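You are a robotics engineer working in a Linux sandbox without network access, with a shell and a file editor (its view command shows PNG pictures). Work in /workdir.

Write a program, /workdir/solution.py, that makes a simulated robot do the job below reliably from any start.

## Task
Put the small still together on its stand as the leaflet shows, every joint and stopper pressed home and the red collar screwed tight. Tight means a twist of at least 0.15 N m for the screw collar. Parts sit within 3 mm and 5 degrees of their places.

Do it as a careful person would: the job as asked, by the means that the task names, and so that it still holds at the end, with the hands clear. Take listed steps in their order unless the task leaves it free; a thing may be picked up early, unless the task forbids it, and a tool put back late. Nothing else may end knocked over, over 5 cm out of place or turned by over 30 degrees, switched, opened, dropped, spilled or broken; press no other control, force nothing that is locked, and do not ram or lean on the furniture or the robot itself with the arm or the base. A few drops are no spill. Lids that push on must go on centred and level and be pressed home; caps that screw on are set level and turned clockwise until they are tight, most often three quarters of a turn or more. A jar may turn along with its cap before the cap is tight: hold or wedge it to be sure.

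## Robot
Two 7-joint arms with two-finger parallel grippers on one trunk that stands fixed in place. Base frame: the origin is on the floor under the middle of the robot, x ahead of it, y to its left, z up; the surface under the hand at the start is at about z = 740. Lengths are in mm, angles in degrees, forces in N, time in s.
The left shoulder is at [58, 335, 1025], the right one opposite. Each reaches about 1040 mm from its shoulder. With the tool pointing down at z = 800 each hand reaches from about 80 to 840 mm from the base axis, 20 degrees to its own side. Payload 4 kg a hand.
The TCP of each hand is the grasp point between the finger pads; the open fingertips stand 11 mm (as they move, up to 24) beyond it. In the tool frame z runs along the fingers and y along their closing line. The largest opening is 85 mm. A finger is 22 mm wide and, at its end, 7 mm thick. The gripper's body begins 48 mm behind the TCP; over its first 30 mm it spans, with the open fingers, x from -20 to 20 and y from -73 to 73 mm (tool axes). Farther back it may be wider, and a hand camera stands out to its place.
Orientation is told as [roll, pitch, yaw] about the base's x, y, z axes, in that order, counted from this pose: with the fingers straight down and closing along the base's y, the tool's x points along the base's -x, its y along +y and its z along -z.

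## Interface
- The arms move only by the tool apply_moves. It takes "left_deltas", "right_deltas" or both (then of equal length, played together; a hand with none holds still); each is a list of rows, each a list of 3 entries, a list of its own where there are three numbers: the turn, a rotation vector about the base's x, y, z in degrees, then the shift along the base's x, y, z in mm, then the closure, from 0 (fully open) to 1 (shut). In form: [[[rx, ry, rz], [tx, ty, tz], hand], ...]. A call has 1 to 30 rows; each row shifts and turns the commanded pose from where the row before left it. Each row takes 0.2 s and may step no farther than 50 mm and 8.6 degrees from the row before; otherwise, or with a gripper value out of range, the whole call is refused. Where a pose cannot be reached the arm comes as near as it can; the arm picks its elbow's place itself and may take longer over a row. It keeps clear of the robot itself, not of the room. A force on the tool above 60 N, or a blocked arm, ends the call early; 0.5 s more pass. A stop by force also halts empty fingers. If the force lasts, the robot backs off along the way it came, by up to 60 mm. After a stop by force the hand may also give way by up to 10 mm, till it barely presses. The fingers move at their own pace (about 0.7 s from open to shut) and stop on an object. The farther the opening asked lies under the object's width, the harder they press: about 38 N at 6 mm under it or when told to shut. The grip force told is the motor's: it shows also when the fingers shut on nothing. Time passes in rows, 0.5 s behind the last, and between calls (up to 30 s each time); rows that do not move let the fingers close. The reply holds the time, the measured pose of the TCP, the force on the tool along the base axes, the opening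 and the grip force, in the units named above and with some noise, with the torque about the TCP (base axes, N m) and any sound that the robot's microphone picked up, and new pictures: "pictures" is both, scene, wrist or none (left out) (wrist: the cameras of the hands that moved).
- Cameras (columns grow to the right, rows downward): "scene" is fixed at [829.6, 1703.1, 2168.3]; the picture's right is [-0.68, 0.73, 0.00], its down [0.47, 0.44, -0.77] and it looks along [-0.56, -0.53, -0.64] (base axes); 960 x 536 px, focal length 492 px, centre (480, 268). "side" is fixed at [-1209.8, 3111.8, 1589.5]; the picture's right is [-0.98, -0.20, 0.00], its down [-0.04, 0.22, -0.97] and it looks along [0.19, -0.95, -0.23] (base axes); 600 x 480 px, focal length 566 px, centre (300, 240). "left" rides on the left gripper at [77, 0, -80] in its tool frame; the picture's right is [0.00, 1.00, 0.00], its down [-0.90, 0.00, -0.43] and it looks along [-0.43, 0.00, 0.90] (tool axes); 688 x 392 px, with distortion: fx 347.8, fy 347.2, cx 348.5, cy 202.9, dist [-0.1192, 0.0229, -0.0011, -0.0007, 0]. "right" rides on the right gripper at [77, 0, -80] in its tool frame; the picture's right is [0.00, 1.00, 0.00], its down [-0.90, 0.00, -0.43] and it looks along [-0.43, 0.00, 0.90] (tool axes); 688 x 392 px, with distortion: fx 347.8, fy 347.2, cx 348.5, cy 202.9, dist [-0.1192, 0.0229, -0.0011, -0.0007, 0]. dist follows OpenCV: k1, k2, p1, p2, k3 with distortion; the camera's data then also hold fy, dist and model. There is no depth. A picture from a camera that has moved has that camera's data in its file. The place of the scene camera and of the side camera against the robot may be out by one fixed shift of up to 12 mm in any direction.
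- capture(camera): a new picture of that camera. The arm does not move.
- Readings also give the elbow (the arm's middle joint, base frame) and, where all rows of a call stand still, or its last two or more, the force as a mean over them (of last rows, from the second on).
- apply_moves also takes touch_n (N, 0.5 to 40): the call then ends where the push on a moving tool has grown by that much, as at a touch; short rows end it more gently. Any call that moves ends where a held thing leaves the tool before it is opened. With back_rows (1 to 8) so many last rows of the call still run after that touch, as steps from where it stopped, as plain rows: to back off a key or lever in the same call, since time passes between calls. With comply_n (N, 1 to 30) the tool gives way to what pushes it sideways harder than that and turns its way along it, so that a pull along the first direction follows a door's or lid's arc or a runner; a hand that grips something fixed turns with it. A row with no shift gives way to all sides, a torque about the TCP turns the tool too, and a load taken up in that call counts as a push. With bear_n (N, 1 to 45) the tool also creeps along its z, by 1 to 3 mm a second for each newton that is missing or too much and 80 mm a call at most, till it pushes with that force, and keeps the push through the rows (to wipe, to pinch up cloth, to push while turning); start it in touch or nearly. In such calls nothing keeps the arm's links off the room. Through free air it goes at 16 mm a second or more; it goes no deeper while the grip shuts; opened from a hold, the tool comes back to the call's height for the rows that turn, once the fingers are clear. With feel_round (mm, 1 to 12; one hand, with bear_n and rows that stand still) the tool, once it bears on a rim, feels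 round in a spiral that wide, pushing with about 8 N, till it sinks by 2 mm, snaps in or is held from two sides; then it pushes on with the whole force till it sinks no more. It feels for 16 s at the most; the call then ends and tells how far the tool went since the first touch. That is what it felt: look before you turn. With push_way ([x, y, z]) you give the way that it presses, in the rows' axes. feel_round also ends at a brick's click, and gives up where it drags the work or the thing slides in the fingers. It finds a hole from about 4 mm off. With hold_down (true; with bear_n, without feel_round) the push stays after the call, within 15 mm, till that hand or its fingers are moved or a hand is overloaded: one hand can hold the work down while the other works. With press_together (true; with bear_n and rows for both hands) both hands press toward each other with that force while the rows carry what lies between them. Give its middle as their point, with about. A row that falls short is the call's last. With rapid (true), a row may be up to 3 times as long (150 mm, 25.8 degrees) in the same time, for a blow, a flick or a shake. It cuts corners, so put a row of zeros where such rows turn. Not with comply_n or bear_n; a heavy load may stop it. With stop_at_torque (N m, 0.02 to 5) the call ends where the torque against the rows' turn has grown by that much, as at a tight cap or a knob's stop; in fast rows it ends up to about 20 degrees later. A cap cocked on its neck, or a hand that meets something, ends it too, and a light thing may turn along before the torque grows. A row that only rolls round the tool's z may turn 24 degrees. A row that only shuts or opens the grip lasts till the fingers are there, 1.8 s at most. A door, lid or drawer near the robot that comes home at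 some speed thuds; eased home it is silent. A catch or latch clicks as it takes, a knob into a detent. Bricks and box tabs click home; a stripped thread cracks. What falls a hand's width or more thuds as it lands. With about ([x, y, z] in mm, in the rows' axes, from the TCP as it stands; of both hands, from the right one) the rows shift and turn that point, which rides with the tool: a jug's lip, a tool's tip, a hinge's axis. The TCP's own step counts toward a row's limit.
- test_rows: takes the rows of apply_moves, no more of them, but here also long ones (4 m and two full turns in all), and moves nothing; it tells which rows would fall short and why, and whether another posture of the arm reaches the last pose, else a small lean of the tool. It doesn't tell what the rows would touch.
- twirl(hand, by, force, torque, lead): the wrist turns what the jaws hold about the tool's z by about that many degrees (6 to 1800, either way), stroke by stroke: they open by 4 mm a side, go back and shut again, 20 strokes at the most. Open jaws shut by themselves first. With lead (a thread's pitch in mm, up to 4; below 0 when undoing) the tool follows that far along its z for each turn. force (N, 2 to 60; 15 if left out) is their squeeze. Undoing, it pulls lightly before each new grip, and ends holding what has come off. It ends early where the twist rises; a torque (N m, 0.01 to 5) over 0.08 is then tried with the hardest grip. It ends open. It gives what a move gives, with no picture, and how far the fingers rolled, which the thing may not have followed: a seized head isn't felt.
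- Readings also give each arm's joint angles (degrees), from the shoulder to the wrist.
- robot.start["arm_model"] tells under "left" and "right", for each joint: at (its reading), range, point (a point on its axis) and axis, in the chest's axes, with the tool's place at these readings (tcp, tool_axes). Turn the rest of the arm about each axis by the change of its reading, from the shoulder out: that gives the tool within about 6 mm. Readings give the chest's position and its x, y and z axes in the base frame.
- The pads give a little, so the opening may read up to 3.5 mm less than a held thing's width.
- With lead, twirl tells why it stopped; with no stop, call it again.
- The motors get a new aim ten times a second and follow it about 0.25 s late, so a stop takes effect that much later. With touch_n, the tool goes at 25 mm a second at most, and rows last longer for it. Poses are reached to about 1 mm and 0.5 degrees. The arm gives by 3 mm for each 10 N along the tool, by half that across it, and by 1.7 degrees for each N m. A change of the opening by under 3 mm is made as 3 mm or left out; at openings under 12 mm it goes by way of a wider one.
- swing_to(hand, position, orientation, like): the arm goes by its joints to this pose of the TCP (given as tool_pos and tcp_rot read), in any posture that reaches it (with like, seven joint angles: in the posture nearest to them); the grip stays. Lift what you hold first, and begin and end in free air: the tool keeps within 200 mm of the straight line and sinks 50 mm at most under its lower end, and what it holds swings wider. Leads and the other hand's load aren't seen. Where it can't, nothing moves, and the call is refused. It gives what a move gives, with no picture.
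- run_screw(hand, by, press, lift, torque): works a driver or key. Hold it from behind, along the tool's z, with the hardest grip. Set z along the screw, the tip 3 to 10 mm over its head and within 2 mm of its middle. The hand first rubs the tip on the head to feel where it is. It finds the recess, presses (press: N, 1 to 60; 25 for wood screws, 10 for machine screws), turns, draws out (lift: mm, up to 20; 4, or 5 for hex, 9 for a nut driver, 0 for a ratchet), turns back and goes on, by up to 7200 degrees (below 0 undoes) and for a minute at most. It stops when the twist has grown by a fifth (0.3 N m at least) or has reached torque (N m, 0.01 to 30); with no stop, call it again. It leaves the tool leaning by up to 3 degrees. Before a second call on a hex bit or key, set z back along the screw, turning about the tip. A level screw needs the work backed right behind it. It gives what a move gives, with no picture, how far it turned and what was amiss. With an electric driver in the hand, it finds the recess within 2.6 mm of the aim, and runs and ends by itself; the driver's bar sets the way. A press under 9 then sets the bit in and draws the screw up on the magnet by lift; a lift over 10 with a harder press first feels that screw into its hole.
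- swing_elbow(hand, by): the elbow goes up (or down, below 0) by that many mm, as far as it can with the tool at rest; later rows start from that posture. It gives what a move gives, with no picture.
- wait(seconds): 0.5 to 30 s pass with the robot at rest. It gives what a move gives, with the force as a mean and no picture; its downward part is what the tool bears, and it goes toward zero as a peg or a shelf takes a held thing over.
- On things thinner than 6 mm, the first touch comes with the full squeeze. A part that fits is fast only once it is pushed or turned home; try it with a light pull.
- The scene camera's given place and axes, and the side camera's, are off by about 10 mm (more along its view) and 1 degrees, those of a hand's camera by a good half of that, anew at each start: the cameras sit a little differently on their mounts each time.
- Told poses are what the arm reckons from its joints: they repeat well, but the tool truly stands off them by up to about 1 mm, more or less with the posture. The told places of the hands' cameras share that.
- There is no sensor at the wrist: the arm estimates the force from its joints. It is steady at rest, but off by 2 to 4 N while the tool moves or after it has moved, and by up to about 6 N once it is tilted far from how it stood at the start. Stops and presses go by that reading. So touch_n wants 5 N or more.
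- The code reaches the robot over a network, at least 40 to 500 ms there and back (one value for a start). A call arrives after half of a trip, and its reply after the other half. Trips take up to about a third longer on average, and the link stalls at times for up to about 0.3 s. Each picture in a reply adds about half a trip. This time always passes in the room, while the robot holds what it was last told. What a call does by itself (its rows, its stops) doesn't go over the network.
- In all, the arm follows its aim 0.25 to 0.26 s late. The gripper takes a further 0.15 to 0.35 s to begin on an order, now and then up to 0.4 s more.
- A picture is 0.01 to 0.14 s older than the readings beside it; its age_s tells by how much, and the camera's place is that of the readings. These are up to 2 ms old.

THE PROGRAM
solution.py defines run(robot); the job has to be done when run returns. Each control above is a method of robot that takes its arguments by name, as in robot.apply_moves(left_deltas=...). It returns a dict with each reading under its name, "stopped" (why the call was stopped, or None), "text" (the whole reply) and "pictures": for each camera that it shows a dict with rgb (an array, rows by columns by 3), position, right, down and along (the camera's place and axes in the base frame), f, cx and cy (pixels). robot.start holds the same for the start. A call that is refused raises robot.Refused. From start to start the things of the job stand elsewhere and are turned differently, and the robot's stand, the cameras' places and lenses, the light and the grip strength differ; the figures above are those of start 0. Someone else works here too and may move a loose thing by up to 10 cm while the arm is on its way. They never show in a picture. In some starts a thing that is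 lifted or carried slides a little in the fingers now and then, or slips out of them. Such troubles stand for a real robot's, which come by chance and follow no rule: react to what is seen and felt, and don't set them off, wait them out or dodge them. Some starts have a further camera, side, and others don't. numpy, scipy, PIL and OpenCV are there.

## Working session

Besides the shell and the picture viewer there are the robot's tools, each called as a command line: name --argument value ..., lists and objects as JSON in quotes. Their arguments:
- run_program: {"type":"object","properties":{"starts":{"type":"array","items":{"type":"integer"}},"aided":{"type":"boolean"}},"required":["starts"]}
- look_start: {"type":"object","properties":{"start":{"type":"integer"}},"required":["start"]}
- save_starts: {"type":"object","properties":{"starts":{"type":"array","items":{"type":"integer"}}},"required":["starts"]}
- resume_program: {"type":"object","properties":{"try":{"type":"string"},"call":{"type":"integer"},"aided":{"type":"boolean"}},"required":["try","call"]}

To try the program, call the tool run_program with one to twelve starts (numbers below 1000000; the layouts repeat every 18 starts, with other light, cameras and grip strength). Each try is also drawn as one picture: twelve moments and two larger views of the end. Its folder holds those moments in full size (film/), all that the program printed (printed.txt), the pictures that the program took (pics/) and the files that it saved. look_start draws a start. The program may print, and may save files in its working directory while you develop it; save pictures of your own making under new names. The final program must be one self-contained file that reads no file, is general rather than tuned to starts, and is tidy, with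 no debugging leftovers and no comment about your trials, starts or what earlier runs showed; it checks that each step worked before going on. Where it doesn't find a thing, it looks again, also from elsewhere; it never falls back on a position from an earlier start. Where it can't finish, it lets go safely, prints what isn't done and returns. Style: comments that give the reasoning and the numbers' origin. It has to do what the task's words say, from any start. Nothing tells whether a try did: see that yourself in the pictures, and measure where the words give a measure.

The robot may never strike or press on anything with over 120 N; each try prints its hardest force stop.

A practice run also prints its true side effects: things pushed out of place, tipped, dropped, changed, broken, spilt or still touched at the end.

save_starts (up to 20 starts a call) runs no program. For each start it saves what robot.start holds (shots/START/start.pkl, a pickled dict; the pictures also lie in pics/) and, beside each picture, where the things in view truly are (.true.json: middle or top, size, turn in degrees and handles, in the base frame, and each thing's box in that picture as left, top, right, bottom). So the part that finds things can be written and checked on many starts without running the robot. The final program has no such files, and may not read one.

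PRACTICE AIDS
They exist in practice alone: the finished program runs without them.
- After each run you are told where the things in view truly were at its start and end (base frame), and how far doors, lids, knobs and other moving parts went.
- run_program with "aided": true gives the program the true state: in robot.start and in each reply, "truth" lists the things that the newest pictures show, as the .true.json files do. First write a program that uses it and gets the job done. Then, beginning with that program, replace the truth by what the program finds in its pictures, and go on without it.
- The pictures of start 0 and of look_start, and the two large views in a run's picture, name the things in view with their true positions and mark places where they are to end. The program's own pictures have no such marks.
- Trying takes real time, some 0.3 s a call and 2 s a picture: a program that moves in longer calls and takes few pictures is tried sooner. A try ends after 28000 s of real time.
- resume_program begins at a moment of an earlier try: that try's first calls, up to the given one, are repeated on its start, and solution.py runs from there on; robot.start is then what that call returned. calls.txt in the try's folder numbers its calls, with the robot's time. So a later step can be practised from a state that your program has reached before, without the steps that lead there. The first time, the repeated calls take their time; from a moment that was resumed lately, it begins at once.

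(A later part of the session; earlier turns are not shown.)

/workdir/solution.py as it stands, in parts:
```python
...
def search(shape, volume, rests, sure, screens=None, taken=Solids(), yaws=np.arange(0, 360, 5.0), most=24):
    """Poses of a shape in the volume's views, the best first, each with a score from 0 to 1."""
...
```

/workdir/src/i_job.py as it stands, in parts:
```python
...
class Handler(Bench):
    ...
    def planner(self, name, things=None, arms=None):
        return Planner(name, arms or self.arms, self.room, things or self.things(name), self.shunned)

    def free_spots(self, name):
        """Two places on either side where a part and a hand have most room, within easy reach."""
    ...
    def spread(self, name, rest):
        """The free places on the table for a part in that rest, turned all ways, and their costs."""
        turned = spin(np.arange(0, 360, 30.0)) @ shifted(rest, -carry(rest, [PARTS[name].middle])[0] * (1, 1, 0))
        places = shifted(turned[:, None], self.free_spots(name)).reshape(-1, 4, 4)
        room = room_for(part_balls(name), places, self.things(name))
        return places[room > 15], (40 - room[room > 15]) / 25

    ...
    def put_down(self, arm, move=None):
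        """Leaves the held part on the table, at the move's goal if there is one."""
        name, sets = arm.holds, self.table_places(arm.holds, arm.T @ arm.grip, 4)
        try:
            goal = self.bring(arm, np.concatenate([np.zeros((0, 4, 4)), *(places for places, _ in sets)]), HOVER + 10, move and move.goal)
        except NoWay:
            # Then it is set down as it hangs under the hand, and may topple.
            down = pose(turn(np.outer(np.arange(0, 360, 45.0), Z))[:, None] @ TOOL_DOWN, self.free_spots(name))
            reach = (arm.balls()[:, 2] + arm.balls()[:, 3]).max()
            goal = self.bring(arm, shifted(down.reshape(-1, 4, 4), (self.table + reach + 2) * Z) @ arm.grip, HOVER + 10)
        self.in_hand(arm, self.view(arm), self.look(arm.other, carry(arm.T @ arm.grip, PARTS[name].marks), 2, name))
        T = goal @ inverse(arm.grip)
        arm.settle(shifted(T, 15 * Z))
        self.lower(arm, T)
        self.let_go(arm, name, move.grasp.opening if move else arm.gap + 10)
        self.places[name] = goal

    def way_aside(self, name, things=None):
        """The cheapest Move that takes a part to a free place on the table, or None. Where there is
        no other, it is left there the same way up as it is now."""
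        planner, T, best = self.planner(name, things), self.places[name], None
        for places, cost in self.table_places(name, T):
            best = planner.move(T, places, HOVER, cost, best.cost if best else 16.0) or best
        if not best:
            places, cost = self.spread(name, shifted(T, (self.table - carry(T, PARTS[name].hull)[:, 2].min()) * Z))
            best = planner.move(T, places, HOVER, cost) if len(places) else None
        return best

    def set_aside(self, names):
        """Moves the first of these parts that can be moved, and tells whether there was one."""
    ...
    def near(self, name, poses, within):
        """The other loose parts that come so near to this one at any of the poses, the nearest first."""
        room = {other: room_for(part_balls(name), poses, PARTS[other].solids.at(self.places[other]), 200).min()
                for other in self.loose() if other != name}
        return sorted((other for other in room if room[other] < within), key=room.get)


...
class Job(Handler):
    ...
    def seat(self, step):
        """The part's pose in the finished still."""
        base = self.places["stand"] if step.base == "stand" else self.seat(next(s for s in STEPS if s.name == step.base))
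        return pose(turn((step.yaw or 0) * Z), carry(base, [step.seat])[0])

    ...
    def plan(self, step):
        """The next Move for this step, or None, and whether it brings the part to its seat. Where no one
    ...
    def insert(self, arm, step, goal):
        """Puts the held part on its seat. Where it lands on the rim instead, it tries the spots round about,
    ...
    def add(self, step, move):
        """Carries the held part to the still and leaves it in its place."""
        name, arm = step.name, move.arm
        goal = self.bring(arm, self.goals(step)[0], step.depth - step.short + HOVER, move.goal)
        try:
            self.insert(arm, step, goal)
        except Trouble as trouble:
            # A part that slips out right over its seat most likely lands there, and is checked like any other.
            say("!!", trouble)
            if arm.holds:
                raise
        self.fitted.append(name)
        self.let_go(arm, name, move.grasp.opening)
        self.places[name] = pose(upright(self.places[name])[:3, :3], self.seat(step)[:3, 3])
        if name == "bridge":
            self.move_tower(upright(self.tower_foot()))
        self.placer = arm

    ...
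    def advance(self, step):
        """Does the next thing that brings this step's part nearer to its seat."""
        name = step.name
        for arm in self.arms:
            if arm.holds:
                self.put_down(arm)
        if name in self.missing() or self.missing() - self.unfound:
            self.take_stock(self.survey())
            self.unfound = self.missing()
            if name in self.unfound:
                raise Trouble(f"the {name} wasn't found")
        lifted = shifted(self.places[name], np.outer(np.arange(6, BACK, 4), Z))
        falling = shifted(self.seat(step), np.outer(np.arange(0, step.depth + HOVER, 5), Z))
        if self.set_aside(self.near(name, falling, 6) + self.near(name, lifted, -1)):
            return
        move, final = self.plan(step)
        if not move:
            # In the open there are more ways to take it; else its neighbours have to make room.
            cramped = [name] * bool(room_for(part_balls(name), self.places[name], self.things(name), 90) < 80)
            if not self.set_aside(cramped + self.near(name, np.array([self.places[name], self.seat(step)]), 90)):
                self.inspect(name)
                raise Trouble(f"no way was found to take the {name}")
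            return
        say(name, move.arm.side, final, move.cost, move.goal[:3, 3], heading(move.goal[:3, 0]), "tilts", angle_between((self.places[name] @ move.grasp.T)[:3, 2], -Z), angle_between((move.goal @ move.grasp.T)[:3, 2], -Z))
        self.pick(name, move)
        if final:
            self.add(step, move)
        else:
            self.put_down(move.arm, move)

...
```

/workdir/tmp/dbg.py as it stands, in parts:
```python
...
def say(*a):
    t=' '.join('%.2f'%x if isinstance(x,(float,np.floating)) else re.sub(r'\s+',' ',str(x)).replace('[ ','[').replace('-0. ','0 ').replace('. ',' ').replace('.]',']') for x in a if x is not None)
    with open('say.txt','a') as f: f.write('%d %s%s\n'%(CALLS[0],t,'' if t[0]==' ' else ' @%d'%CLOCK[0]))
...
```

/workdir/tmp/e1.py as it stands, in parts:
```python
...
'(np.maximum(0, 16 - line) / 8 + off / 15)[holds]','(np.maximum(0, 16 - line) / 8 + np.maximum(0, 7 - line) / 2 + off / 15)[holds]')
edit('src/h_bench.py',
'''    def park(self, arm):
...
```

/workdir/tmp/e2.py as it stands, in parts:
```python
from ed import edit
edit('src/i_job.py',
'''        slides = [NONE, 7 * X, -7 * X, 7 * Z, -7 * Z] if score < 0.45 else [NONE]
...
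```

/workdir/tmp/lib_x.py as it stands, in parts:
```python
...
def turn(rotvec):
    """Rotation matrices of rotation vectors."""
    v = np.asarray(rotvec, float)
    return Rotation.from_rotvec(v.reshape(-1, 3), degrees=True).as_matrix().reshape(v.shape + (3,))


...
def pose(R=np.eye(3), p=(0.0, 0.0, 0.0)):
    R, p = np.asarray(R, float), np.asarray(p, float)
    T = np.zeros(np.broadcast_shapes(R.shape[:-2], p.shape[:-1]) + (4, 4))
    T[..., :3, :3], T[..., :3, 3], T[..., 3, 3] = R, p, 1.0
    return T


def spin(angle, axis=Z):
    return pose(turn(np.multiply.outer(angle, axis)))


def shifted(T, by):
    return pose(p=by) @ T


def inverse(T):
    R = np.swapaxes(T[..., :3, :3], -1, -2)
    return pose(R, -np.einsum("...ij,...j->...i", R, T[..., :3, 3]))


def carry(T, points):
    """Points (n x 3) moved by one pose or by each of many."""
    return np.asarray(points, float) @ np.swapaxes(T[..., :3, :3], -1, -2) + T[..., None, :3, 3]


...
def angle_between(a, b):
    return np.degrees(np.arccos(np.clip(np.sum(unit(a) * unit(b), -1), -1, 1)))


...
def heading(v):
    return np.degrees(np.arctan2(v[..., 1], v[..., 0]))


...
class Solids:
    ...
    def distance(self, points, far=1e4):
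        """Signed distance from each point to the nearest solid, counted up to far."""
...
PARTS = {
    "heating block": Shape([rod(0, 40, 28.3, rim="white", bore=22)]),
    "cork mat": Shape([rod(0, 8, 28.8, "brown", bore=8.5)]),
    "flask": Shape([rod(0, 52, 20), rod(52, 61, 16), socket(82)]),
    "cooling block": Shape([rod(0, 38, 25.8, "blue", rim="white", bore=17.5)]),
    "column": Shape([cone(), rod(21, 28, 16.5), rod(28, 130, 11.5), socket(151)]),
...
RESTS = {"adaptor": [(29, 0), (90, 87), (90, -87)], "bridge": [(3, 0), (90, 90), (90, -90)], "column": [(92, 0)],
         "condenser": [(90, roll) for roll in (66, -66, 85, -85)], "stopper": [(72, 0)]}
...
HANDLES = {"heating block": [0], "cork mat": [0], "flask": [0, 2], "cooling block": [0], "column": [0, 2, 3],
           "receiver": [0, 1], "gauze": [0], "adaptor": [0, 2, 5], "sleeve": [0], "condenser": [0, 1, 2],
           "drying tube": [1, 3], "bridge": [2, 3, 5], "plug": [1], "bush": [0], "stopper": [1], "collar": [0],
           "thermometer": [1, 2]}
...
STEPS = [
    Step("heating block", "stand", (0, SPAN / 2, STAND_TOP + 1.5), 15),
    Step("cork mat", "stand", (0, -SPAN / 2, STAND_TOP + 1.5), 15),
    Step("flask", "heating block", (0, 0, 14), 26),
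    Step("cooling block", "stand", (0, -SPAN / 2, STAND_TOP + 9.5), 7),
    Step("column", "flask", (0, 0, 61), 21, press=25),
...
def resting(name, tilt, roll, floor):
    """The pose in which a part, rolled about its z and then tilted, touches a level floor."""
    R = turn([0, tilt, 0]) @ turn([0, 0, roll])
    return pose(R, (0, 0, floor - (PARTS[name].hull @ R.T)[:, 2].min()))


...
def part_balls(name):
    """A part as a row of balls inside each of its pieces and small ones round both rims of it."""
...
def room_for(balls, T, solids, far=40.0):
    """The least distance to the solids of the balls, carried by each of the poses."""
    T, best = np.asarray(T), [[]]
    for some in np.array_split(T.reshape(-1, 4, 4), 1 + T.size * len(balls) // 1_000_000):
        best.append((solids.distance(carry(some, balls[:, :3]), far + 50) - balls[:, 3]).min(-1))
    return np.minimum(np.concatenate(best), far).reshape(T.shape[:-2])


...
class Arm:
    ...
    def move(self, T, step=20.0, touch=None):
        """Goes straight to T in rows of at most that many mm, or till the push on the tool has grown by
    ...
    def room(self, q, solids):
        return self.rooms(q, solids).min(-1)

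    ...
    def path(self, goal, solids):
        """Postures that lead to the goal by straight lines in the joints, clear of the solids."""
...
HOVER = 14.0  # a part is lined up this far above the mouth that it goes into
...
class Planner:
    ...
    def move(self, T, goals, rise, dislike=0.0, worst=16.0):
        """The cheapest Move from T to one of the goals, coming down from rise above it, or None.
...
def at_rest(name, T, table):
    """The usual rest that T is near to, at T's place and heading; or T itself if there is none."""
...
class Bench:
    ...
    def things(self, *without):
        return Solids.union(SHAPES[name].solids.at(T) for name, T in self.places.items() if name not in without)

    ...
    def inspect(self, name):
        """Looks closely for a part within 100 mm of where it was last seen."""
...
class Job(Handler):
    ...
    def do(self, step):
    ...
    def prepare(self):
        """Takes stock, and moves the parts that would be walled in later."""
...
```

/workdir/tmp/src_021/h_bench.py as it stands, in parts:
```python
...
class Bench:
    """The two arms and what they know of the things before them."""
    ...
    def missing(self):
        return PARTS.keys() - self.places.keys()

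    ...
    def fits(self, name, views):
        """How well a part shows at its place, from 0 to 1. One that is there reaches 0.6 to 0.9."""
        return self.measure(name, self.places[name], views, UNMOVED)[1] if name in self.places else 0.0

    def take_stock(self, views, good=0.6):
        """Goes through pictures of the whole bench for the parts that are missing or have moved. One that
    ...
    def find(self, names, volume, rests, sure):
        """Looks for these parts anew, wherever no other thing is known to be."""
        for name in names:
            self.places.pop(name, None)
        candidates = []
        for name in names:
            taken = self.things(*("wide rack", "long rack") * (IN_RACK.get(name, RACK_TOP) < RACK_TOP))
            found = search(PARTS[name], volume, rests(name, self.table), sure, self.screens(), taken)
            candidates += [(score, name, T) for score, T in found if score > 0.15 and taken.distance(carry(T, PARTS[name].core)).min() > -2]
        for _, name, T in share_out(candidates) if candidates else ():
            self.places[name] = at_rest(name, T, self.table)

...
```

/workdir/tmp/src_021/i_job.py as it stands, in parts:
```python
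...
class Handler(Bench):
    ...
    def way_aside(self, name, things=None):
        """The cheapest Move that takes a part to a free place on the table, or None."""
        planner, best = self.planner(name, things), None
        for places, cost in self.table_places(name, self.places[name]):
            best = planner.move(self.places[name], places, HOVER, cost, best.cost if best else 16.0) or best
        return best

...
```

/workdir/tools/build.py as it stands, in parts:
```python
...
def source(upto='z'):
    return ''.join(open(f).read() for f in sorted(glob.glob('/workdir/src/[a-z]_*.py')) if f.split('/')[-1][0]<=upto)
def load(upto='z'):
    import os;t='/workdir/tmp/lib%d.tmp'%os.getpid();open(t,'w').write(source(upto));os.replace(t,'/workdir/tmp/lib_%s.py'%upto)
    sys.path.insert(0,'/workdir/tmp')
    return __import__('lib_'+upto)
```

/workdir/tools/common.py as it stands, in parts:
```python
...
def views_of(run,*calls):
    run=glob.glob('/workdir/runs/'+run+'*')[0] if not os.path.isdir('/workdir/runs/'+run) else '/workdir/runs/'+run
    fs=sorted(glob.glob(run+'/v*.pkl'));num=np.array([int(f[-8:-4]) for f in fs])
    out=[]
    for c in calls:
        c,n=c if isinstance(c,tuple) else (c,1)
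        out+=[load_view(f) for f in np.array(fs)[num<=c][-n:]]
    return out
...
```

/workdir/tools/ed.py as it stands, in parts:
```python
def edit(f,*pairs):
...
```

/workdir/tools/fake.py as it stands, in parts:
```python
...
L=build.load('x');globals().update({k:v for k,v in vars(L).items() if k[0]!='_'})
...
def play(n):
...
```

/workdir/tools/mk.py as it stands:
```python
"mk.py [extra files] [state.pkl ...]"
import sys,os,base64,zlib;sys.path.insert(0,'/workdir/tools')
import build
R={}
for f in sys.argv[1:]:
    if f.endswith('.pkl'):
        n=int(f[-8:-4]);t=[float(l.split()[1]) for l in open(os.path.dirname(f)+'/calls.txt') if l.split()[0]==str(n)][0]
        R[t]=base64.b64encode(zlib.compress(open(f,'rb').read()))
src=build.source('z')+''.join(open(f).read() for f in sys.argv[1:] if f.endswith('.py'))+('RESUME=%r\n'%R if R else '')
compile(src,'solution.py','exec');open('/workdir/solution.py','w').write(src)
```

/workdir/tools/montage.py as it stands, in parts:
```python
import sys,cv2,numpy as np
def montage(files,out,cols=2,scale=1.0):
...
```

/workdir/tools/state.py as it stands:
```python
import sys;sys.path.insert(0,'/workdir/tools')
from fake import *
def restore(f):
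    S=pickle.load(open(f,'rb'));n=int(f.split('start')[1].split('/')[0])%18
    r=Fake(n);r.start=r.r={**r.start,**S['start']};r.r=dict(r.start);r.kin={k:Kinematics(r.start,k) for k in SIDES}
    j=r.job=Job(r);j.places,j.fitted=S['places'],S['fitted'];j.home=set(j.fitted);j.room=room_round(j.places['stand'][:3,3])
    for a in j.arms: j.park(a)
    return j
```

```bash
cd /workdir; cat > tmp/e9.py <<'E'
from ed import edit
edit('src/i_job.py',
'''        """The cheapest Move that takes a part to a free place on the table, or None. Where there is
        no other, it is left there the same way up as it is now."""''',
'''        """The cheapest Move that takes a part to a free place on the table, or None."""''',
'''        if not best:
            places, cost = self.spread(name, shifted(T, (self.table - carry(T, PARTS[name].hull)[:, 2].min()) * Z))
            best = planner.move(T, places, HOVER, cost) if len(places) else None
        return best
''',
'''        # Failing that, a part that stands on its head is tipped by over 50 degrees, from where it topples onto its
        # side; or else it is left the same way up as it is.
        rests = [resting(name, tilt, 0, self.table) for tilt in (105, 120) if T[2, 2] < -0.5]
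        for rest in (*rests, shifted(T, (self.table - carry(T, PARTS[name].hull)[:, 2].min()) * Z)):
            places, cost = self.spread(name, rest)
            if not best and len(places):
                best = planner.move(T, places, HOVER, cost)
        return best
''',
'''        self.places[name] = goal

    def way_aside''',
'''        self.places[name] = goal
        # Out of its usual rests it won't have stayed as it was left.
        if at_rest(name, goal, self.table) is goal:
            self.inspect(name)
            self.inspected = name

    def way_aside''',
'''            # In the open there are more ways to take it; else its neighbours have to make room.
            cramped = [name] * bool(room_for(part_balls(name), self.places[name], self.things(name), 90) < 80)
            if not self.set_aside(cramped + self.near(name, np.array([self.places[name], self.seat(step)]), 90)):
''',
'''            # In the open and off its head there are more ways to take it; else its neighbours have to make room.
            T = self.places[name]
            awkward = T[2, 2] < -0.5 or room_for(part_balls(name), T, self.things(name), 90) < 80
            if not self.set_aside([name] * bool(awkward) + self.near(name, np.array([T, self.seat(step)]), 90)):
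''')
E
PYTHONPATH=tools python tmp/e9.py; grep -n "inspected" src/*.py; cat tools/build.py; cat > tmp/t27.py <<'E'
import sys;sys.path.insert(0,'/workdir/tools')
from state import *
j=restore('runs/021_start91/s0861.pkl');T=j.places['plug']
def insp(name):
    T=j.places[name];print('inspect',name,T[2,2]);R=resting(name,RESTS.get(name,[(90,0)])[0][0],0,j.table);j.places[name]=shifted(spin(heading(T[:3,2]))@R,T[:3,3]*(1,1,0))
j.inspect=insp
def go(name):
    st=[s for s in STEPS if s.name==name][0]
    for i in range(4):
        m,f=j.plan(st);print(name,'plan',m and (round(m.cost,1),round(m.goal[2,2],1),f))
        if m and f: break
        if not m:
            m=j.way_aside(name);print('aside',m and (round(m.cost,1),round(m.goal[2,2],2)))
        j.places[name]=m.goal
        if at_rest(name,m.goal,j.table) is m.goal: insp(name)
go('plug')
for name in ('plug','bush','stopper'):
    for s in STEPS:
        if s.name==name: break
        j.places[s.name]=j.seat(s)
        if s.name not in j.fitted: j.fitted.append(s.name)
    T=pose(turn([180,0,0]),j.free_spots(name)[1]);j.places[name]=shifted(T,(j.table-carry(T,PARTS[name].hull)[:,2].min())*Z);go(name)
E
timeout 550 python tmp/t27.py
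```

```text
src/i_job.py:20:        self.inspected = None  # the part that a close look has just found
src/i_job.py:66:                elif score < 0.08 or back and self.inspected != name:
src/i_job.py:80:            self.inspected = name
src/i_job.py:84:        arm.holds, arm.grip, self.inspected = name, shifted(grip, -(grip @ grasp.T)[1, 3] * Y), None
src/i_job.py:167:            self.inspected = name
src/i_job.py:464:        self.inspected = name
import glob,sys,types
def source(upto='z'):
    return ''.join(open(f).read() for f in sorted(glob.glob('/workdir/src/[a-z]_*.py')) if f.split('/')[-1][0]<=upto)
def load(upto='z'):
    import os;t='/workdir/tmp/lib%d.tmp'%os.getpid();open(t,'w').write(source(upto));os.replace(t,'/workdir/tmp/lib_%s.py'%upto)
    sys.path.insert(0,'/workdir/tmp')
    return __import__('lib_'+upto)
plug plan None
aside (np.float64(5.3), np.float64(-0.5))
inspect plug -0.4999999999999998
plug plan (np.float64(6.1), np.float64(1.0), True)
plug plan None
aside (np.float64(6.8), np.float64(-0.26))
inspect plug -0.25881904510252074
plug plan (np.float64(7.2), np.float64(1.0), True)
bush plan None
aside (np.float64(6.7), np.float64(-0.26))
inspect bush -0.25881904510252074
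bush plan (np.float64(7.6), np.float64(1.0), True)
stopper plan None
aside (np.float64(4.9), np.float64(-0.26))
inspect stopper -0.2588190451025208
stopper plan (np.float64(5.1), np.float64(1.0), True)
```

```bash
cd /workdir; python tools/mk.py tmp/dbg.py runs/021_start91/s0861.pkl; ls runs/021_start91/s08*; grep -n "^86[01] " runs/021_start91/calls.txt; tail -25 runs/021_start91/say.txt | cut -c1-220
```

```text
runs/021_start91/s0801.pkl
runs/021_start91/s0813.pkl
runs/021_start91/s0861.pkl
runs/021_start91/s0871.pkl
runs/021_start91/s0883.pkl
runs/021_start91/s0893.pkl
860:860 1923.0 s swing_to
861:861 1923.4 s capture
781  low -1.36 [3.3 1 -2.5]
785  low 19.57 [0.3 0.4 0.1]
790  low 11.07 [1.2 -0.4 -1.1]
791  low 0.77 [1.2 0.1 0.9]
797  note heard: snap
798  press -0.2:5 -0.4:9 -0.5:12 -0.6:16 -0.8:19 -1.4:22 -1.2:1 [1.3 1.4]
801 plug right True 6.51 [595.1 -43.3 930 ] 60.00 tilts 15.00 90.00 @1762
806  seen 0.76 [[2.2 2.2 -0.5]] err[-0.8 -0.8 -0.7] t90
808  seen 0.81 [[0.1 -0.1 -0.5]] err[-0.7 -1 -0.8] t90
810  grip 16.00 17.60 [1.6 0.5 1.8]
813  note heard: thud | stopped (right hand): the held thing left the tool; the commanded pose is now the measured one
813 !! the plug slipped out of the fingers @1795
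851 take_stock [] plug [713 136 743] t1 err[0.3 0 -7.7] t180 missing [] @1887
861 inspect ['plug'] plug [713 136 751] t176 err[0.2 0.4 -0.2] t180 missing [] @1923
861 !! no way was found to take the plug @1923
871 inspect ['plug'] plug [713 137 751] t178 err[0.1 0.7 -0.3] t180 missing [] @1953
871 !! no way was found to take the plug @1953
883 inspect ['plug'] plug [713 136 751] t178 err[0.2 0.5 -0.1] t180 missing [] @1986
883 !! no way was found to take the plug @1986
893 inspect ['plug'] plug [713 137 751] t178 err[0.1 0.8 0.2] t180 missing [] @2017
893 !! no way was found to take the plug @2017
905 inspect ['plug'] plug [713 137 751] t176 err[0.3 0.8 -0.2] t180 missing [] @2053
905 !! no way was found to take the plug @2053
916 inspect ['plug'] plug [713 137 751] t177 err[0.2 0.6 -0.4] t180 missing [] @2083
916 !! no way was found to take the plug @2083
```

```bash
cd /workdir; cat tools/common.py; ls runs/021_start91/v08*; ls tmp/t*.py; grep -l take_stock tmp/*.py
```

```text
import os
os.environ['OPENBLAS_NUM_THREADS']='1';os.environ['OMP_NUM_THREADS']='1'
import sys,pickle,glob,time
sys.path.insert(0,'/workdir/tools')
import build
globals().update({k:v for k,v in vars(build.load(os.environ.get('UPTO','z'))).items() if not k.startswith('__')})
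from montage import montage
np.set_printoptions(precision=2,suppress=True,linewidth=190)
LOGS={int(f.split('start')[1].split('/')[0]):f for f in glob.glob('/workdir/runs/00[56]*/log.pkl')}
def overlay(view,items,scale=2,reach=2,box=None,gain=1.0):
    im=np.clip(cv2.resize(view.rgb[...,::-1],None,fx=scale,fy=scale,interpolation=cv2.INTER_CUBIC)*gain,0,255).astype(np.uint8)
    for shape,T in items:
        e=find_edges(shape,T[None],view,reach)
        uv=view.project(e.points[0])[0];a=e.agreement(1.5)[0]
        for p,s,w in zip(uv,e.shows[0],a):
            if s: cv2.circle(im,tuple(np.round(((p+0.5)*scale-0.5)*16).astype(int)),16,(0,255,0) if w>0.5 else (0,0,255),-1,cv2.LINE_AA,4)
    if box is not None:
        c,half,size=box;uv,_,px=view.project(np.array(c,float));h=half/px*scale;uv=(uv+0.5)*scale-0.5;s=size/(2*h)
        im=cv2.warpAffine(im,np.array([[s,0,size/2-s*uv[0]],[0,s,size/2-s*uv[1]]]),(size,size),flags=cv2.INTER_LINEAR)
    return im
def bench(c=(570,0)): return Solids.box((c[0]-320,c[1]-603,700),(c[0]+440,c[1]+600,738))
TRUE={"heating block":"heating block","cork mat":"cork mat","flask":"boiling flask","cooling block":"cooling block","column":"fractionating column","receiver":"graduated receiver","gauze":"copper gauze roll","adaptor":"vent adaptor","sleeve":"lagging sleeve","condenser":"coil condenser","drying tube":"drying tube","bridge":"still bridge","plug":"vent plug","bush":"sealing bush","stopper":"joint stopper","collar":"screw collar","thermometer":"stem thermometer"}
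def truth_of(s):
    import json
    T={}
    for f in glob.glob(f'/workdir/shots/{s}/pics/*.true.json'):
        for t in json.load(open(f))['things']: T[t['name']]=t
    if s in LOGS: T.update(pickle.load(open(LOGS[s],'rb'))[1])
    return T
def load_run(s):
    log,TR=pickle.load(open(LOGS[s],'rb'));eyes={k:Eye() for k in SIDES};E,P=pickle.load(open('/workdir/tmp/fix.pkl','rb'))[s]
    for k,(m,sh) in zip(SIDES,E): eyes[k].mount,eyes[k].shift=m,sh+[0,0,0.7]
    V=[View(e['pic'],eyes[e['side']],e['gap']) for e in log]
    for v,e in zip(V,log): v.tag=e['tag']
    return V,truth_of(s)
def load_view(f,eyes={}):
    d=pickle.load(open(f,'rb'));v=View.__new__(View);e=eyes.setdefault((os.path.dirname(f),d['side']),Eye());e.mount,e.shift=d['mount'],d['shift']
    v.rgb,v.lens,v.told,v.gap,v.eye,v.grey,v.d=cv2.imdecode(d['jpg'],1),d['lens'],d['told'],d['gap'],e,d.get('grey',e.grey),d;v.other_arm=Solids();return v
def views_of(run,*calls):
    run=glob.glob('/workdir/runs/'+run+'*')[0] if not os.path.isdir('/workdir/runs/'+run) else '/workdir/runs/'+run
    fs=sorted(glob.glob(run+'/v*.pkl'));num=np.array([int(f[-8:-4]) for f in fs])
    out=[]
    for c in calls:
        c,n=c if isinstance(c,tuple) else (c,1)
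        out+=[load_view(f) for f in np.array(fs)[num<=c][-n:]]
    return out
def load_survey(run):
    "calibrated survey views of a run, the places found, and the truth"
    places,E,TR=pickle.load(open('/workdir/tmp/b_%s.pkl'%run,'rb'))
    V=[load_view(f,{}) for f in sorted(glob.glob('/workdir/runs/'+run+'/v*.pkl'))[8:8+len(E)]];eyes={k:Eye() for k in SIDES}
    for v,(m,s,g) in zip(V,E): v.eye=eyes[v.d['side']];v.eye.mount,v.eye.shift,v.eye.grey,v.grey=m,s,g,g
    b=Bench.__new__(Bench);b.places=dict(places);b.fitted=[];b.weak=[];b.inspect=lambda n:b.weak.append(n)
    return b,V,TR
SURVEYS=sorted(f[15:-4] for f in glob.glob('/workdir/tmp/b_0*.pkl'))
runs/021_start91/v0806.pkl
runs/021_start91/v0808.pkl
runs/021_start91/v0819.pkl
runs/021_start91/v0822.pkl
runs/021_start91/v0824.pkl
runs/021_start91/v0826.pkl
runs/021_start91/v0828.pkl
runs/021_start91/v0832.pkl
runs/021_start91/v0838.pkl
runs/021_start91/v0841.pkl
runs/021_start91/v0843.pkl
runs/021_start91/v0845.pkl
runs/021_start91/v0847.pkl
runs/021_start91/v0851.pkl
runs/021_start91/v0855.pkl
runs/021_start91/v0859.pkl
runs/021_start91/v0861.pkl
runs/021_start91/v0863.pkl
runs/021_start91/v0867.pkl
runs/021_start91/v0871.pkl
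runs/021_start91/v0874.pkl
runs/021_start91/v0881.pkl
runs/021_start91/v0883.pkl
runs/021_start91/v0885.pkl
runs/021_start91/v0889.pkl
runs/021_start91/v0893.pkl
runs/021_start91/v0895.pkl
tmp/t.py
tmp/t1.py
tmp/t10.py
tmp/t11.py
tmp/t12.py
tmp/t13.py
tmp/t14.py
tmp/t15.py
tmp/t16.py
tmp/t17.py
tmp/t18.py
tmp/t19.py
tmp/t2.py
tmp/t20.py
tmp/t21.py
tmp/t22.py
tmp/t23.py
tmp/t24.py
tmp/t25.py
tmp/t26.py
tmp/t27.py
tmp/t28.py
tmp/t3.py
tmp/t4.py
tmp/t5.py
tmp/t6.py
tmp/t7.py
tmp/t8.py
tmp/t9.py
tmp/tr.py
tmp/dbg.py
tmp/e1.py
tmp/lib_x.py
tmp/lib_z.py
```

```bash
cd /workdir; cat > tmp/e9.py <<'E'
from ed import edit
edit('src/h_bench.py',
'''            candidates += [(score, name, T) for score, T in found if score > 0.15 and taken.distance(carry(T, PARTS[name].core)).min() > -2]
''',
'''            # A fit that runs through another thing or the table has taken one piece for another.
            candidates += [(score, name, T) for score, T in found if score > 0.15 and taken.distance(carry(T, PARTS[name].core)).min() > -2
                           and carry(T, PARTS[name].hull)[:, 2].min() > self.table - 5]
''')
E
PYTHONPATH=tools python tmp/e9.py; cat > tmp/t29.py <<'E'
import sys;sys.path.insert(0,'/workdir/tools')
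from common import *
V=views_of('021_start91',(851,12));d=V[-1].d
b=Bench.__new__(Bench);b.places=dict(d['places']);b.fitted=list(d['fitted']);b.arms=[];b.weak=[];b.inspect=lambda n:b.weak.append(n)
b.places.pop('plug',None);b.take_stock(V)
T=b.places.get('plug');print(b.weak,b.missing(),carry(T,[PARTS['plug'].middle]),angle_between(T[:3,2],Z),b.fits('plug',V))
# lowest points of all parts as found in the surveys
low=[]
for f in sorted(glob.glob('runs/02[01]_start*')):
    s=sorted(glob.glob(f+'/s0*.pkl'))
    if s:
        P=pickle.load(open(s[0],'rb'))['places'];low+=[(round(carry(T,PARTS[n].hull)[:,2].min()-P['stand'][2,3],1),n,f) for n,T in P.items() if n in PARTS]
print(sorted(low)[:6])
E
timeout 500 python tmp/t29.py
```

```text
[] set() [[713.5  135.68 749.85]] 175.76171453990682 0.6769058361502333
[(np.float64(0.0), 'adaptor', 'runs/021_start101'), (np.float64(0.0), 'adaptor', 'runs/021_start102'), (np.float64(0.0), 'adaptor', 'runs/021_start105'), (np.float64(0.0), 'adaptor', 'runs/021_start107'), (np.float64(0.0), 'adaptor', 'runs/021_start91'), (np.float64(0.0), 'adaptor', 'runs/021_start92')]
```

```bash
cd /workdir; python tools/mk.py tmp/dbg.py runs/021_start91/s0861.pkl
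```

```text
(no output)
```

resume_program --try "021_start91" --call 861 --aided true

```text
start 91: the program ran to its end; ended at 3036 s after 431 calls; force stops 0; side effects: none; picture: runs/022_start91/film.png
truly, at the start (base frame, mm): heating block middle [613.0, 579.0, 760.0], turned -149.0 degrees; boiling flask middle [480.0, 345.0, 781.0], turned 82.0 degrees; copper gauze roll middle [681.0, 293.0, 788.0], turned -92.0 degrees; lagging sleeve middle [465.0, 196.0, 772.0], turned -40.0 degrees; cork mat middle [520.0, -166.0, 744.0], turned -37.0 degrees; cooling block middle [505.0, -28.0, 759.0], turned 15.0 degrees; graduated receiver middle [703.0, -63.0, 774.0], turned -144.0 degrees; sealing bush middle [629.0, -227.0, 773.0], turned -92.0 degrees; fractionating column middle [806.0, 400.0, 755.0], turned -77.0 degrees; vent adaptor middle [756.0, -171.0, 751.0], turned -137.0 degrees; coil condenser middle [657.0, -456.0, 753.0], turned -118.0 degrees; drying tube middle [526.0, -372.0, 751.0], turned 16.0 degrees; vent plug middle [533.0, -190.0, 757.0], turned -109.0 degrees; still bridge middle [465.0, 497.0, 752.0], turned 16.0 degrees; screw collar middle [627.0, -277.0, 777.0], turned -92.0 degrees; joint stopper middle [518.0, 85.0, 751.0], turned 169.0 degrees
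truly, at the end (base frame, mm): heating block middle [595.0, 122.0, 782.0], turned -150.0 degrees; boiling flask middle [596.0, 122.0, 817.0], turned 79.0 degrees; copper gauze roll middle [597.0, 120.0, 910.0], turned -134.0 degrees; lagging sleeve middle [596.0, 119.0, 897.0], turned -43.0 degrees; cork mat middle [596.0, 2.0, 766.0], turned -36.0 degrees; cooling block middle [595.0, 2.0, 789.0], turned 19.0 degrees; graduated receiver middle [595.0, 2.0, 818.0], turned -125.0 degrees; stem thermometer middle [596.0, 120.0, 1055.0], turned -32.0 degrees; fractionating column middle [596.0, 121.0, 913.0], turned 87.0 degrees; vent adaptor middle [595.0, -20.0, 861.0], turned -90.0 degrees; coil condenser middle [602.0, 1.0, 926.0], turned -90.0 degrees; drying tube middle [596.0, -44.0, 907.0], turned -107.0 degrees; vent plug middle [596.0, -44.0, 943.0], turned -40.0 degrees; still bridge middle [596.0, 60.0, 1000.0], turned -90.0 degrees; screw collar middle [596.0, 120.0, 1041.0], turned -94.0 degrees; joint stopper middle [596.0, 0.0, 1017.0], turned 174.0 degrees
The still is built.
cpu 65 calls 1290 fitted 17
```

```bash
cd /workdir; cut -c1-200 runs/022_start91/say.txt | grep -v "  low\|  press\|  mouth\|  ->" | head -70
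```

```text
863 aside plug left 5.24 [455.2 428.4 758.5] @1925
867  seen 0.59 [[-0.1 0.2 -0.1]] err[0.1 0.6 -0.3] t180
869  seen 0.66 [[-0.2 0 -0.2]] err[-0.1 0.6 -0.4] t180
871  grip 16.30 17.60 [1.2 1.7 0 ]
874  refused swing_to it found no way there; nothing moved
889  held 0.45 [0 0 0 -1.5 1.2 1.4] 0.47 [-0.4 -0.6 0.5 -1.8 1.2 1.3]
908 inspect ['plug'] plug [457 429 748] t63 err[0.3 -0.4 0.4] t64 missing [] @2034
908 plug left True 4.37 [595.1 -43.3 930 ] 45.00 tilts 18.43 45.00 @2034
912  seen 0.78 [[0.2 -0.1 0 ]] err[0.5 -0.4 0.4] t64
914  seen 0.86 [[-0.2 0.2 -0.4]] err[0.3 -0.3 0 ] t64
916  grip 16.00 17.60 [3.3 -0.6 0.1]
931  held 0.49 [0 0.1 0 -0.4 -0.5 0.9] 0.55 [-0.7 2 0 -1.2 -0.6 1.1]
969  held 0.62 [0 0 0 1 -0.1 -0.4] 0.62 [0.1 0 0 1 -0.1 -0.5]
980  note heard: snap
984 bush right True 6.39 [595.1 121.7 1034.5] 90.00 tilts 15.00 15.00 @2184
992  seen 0.72 [[-0.7 -0.1 0.2]] err[-0.7 0.5 0.2] t0
994  seen 0.70 [[0 -0.1 0.1]] err[-0.6 0.4 0.1] t0
996  grip 10.30 12.60 [-2 -2.2 1.1]
1012  held 0.25 [0 -0.1 0 -0.4 0.6 -1 ] 0.40 [5.3 -5.3 -0.1 6.4 6 0.3]
1022  after 0.61 [0.1 -0.9 5.8] 0.67 err[0.2 0.7 6.3] t0
1040  after 0.59 [0.5 -1.7 -1.1] 0.60 err[0.5 -0.1 -0.6] t0 0.53 11.08 err[0.2 0.6 0.7] t0
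1040  over left 3.52 8.00 1.68
1058 stopper right False 7.84 [412.7 -127.3 745.6] -60.00 tilts 18.00 18.00 @2359
1065  seen 0.40 [[-0.6 -0.3 0.3]] err[0 -0.2 -0.3] t72
1067  seen 0.36 [[0 0 0.4]] err[0 -0.2 -0.2] t72
1069  grip 23.90 23.00 [0.6 -0.7 2.2]
1081  held 0.41 [0 0 0 0.9 -1.2 -0.6] 0.44 [2.4 1.4 0.1 0.9 -1.1 -0.1]
1087 stopper right True 3.34 [595.1 1.7 1002.5] -30.00 tilts 42.00 30.00 @2427
1091  seen 0.37 [[-5.4 -2.2 -0.3]] err[-1.4 -1.2 0.1] t74
1093  seen 0.32 [[-0.3 0.5 -0.5]] err[-1.8 -0.6 -0.2] t74
1095  grip 22.80 23.00 [-0.6 -1.9 3 ]
1112  held 0.48 [0.1 0.1 0 1.3 1.4 -0.9] 0.53 [2 1.7 -0.1 0.9 1.6 -0.8]
1123  note heard: snap
1127 collar right True 3.56 [595.1 121.7 1037.3] 90.00 tilts 30.00 30.00 @2514
1132  seen 0.70 [[-1.6 -0.4 0.1]] err[-1.1 0.1 -0.4] t0
1134  seen 0.70 [[0.7 -0.5 -0.3]] err[-0.5 -0.4 -0.8] t0
1136  grip 25.10 26 [-0.8 1.2 2.4]
1151  held 0.76 [0 0 0 0.4 0.1 -0.2] 0.76 [-0.2 -0.2 0 0.5 0.1 -0.1]
1161  after 0.73 [1.1 -1.6 7.1] 0.20 err[0.2 0 -0.6] t0
1170  after 0.84 [0.9 -0.8 7.5] 0.75 err[0.1 0.7 -0.2] t0 0.79 2.91 err[0.1 0.6 -0.4] t0
1170  over left 4.31 0.00 13.01
1177  holder bridge right 4.08 30.00 [-6 0 61.5] 24.60 [-1 0 0]
1186  grip 24.30 [-1 -1.6 3.1]
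1187  collar 0.71 [0.5 -0.5 -0.1] err[0.7 0.2 -0.3] t0
1191  twirl [-1.7 0.4 -3 ] 450.00 4 [-0.2 -0.1 -0.1]
1195  twirl [-1.3 1 -4.8] 450.00 4 [2.2 -2.8 1.3]
1199  twirl [-1.4 0.5 -6.4] 221.00 4 the twist at the wrist rose to the torque asked for [0.4 -1.2 1.7]
1203  twirl [0.4 -0.6 -6.2] 11.00 2 the twist at the wrist rose to the torque asked for [0.4 -2.2 2.2]
1207 thermometer right True 1.74 [595.1 121.7 1002.8] 105.00 tilts 30.00 30.00 @2830
1212  seen 0.65 [[-0.7 -0.7 0 ]] err[-1.2 -0.3 -0.5] t0
1214  seen 0.65 [[-0.1 0.2 0.1]] err[-1.3 -0.1 -0.4] t0
1216  grip 5.70 5.40 [-0.6 1 0.8]
1231  held 0.70 [0 -0.1 0 0.7 0.7 2.7] 0.70 [1 -1.2 0 1.8 1.5 2.7]
1242  after 0.73 [-0.2 -1.5 4.7] 0.50 err[-1.4 0 4 ] t0
1246  refused swing_to it found no way there; nothing moved
1269  after 0.56 [0.7 -2.3 2.7] 1.53 err[-0.3 0.7 2 ] t0 0.46 9.85 err[-0.4 0.8 2.2] t0
1284  still 0.69 [0.7 -0.4 1.6] err[-0.2 0.3 -0.3] t0 0.68 [1 -0.7 -1.1] err[0.1 1 -0.2] t0 0.81 [0.6 -0.8 0.2] err[-0.2 0.9 -0.5] t0
1284  true up -0.77 -0.31
```

```bash
cd /workdir; cat > tmp/t30.py <<'E'
import sys;sys.path.insert(0,'/workdir/tools')
from fake import *
L.say=lambda *a:None
for n in map(int,sys.argv[1:]):
    r,j=play(n);t0=time.time();pk=j.pick;out=[]
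    def pick(name,move):
        G=move.grasp.T
        a=[(round(float(carry(inverse(G),[(r.a+r.b)/2])[0,0]),1)) for r in (PARTS[name].rods[k] for k in HANDLES[name]) if angle_between(G[:3,2],r.b-r.a)%179<1]
        if a and min(map(abs,a))>1: out.append((name,a,round(move.cost,1)))
        pk(name,move)
    j.pick=pick;j.prepare()
    for st in STEPS: j.do(st)
    print(n,out,round(time.time()-t0),flush=True)
E
(timeout 560 python tmp/t30.py 0 5 10 > tmp/o1.txt 2>&1 &  timeout 560 python tmp/t30.py 13 14 16 > tmp/o2.txt 2>&1; wait); cat tmp/o1.txt tmp/o2.txt
```

```text
0 [] 96
5 [] 84
10 [] 121
13 [] 102
14 [] 116
16 [] 125
```

```bash
cd /workdir; cat > tmp/e9.py <<'E'
from ed import edit
edit('src/i_job.py',
'''    except Trouble as trouble:
        left = [step.name for step in STEPS if step.name not in job.home]
        print(f"Stopped, since {trouble}. Not done: {', '.join([*left, 'setting the still true'])}.")
''',
'''    except Exception as trouble:  # whatever it is, the hands are to end empty and clear
        say(__import__("traceback").format_exc()[-900:])
        left = [step.name for step in STEPS if step.name not in job.home]
        print(f"Stopped: {trouble}. Not done: {', '.join([*left, 'setting the still true'])}.")
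''')
E
PYTHONPATH=tools python tmp/e9.py
cat > tools/final.py <<'E'
"Writes solution.py without the practice log."
import sys,re,ast;sys.path.insert(0,'/workdir/tools')
import build
src=build.source('z');lines=src.split('\n');drop=set()
for n in ast.walk(ast.parse(src)):
    if isinstance(n,ast.Expr) and isinstance(n.value,ast.Call) and getattr(n.value.func,'id','')=='say': drop|=set(range(n.lineno-1,n.end_lineno))
lines=[l for i,l in enumerate(lines) if i not in drop];src='\n'.join(lines)
for n in ast.walk(ast.parse(src)):
    if isinstance(n,ast.ExceptHandler) and n.name and not any(isinstance(m,ast.Name) and m.id==n.name for b in n.body for m in ast.walk(b)):
        lines[n.lineno-1]=lines[n.lineno-1].replace(' as '+n.name,'')
src=re.sub(r'\n{4,}','\n\n\n','\n'.join(lines))
assert not re.search(r'\bsay\(|\bTRUTH\b|\boff\(',src)
compile(src,'solution.py','exec');open('/workdir/solution.py','w').write(src);print(len(src.split('\n')),'lines; longest',max(map(len,src.split('\n'))))
E
python tools/final.py; python -m pyflakes solution.py 2>&1 | head; awk 'length>140' solution.py | wc -l; awk 'length>120' solution.py | wc -l; python tools/mk.py tmp/dbg.py; rm -rf tmp/src_023; cp -r src tmp/src_023
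```

```text
2343 lines; longest 147
python3.13: No module named pyflakes
10
65
```

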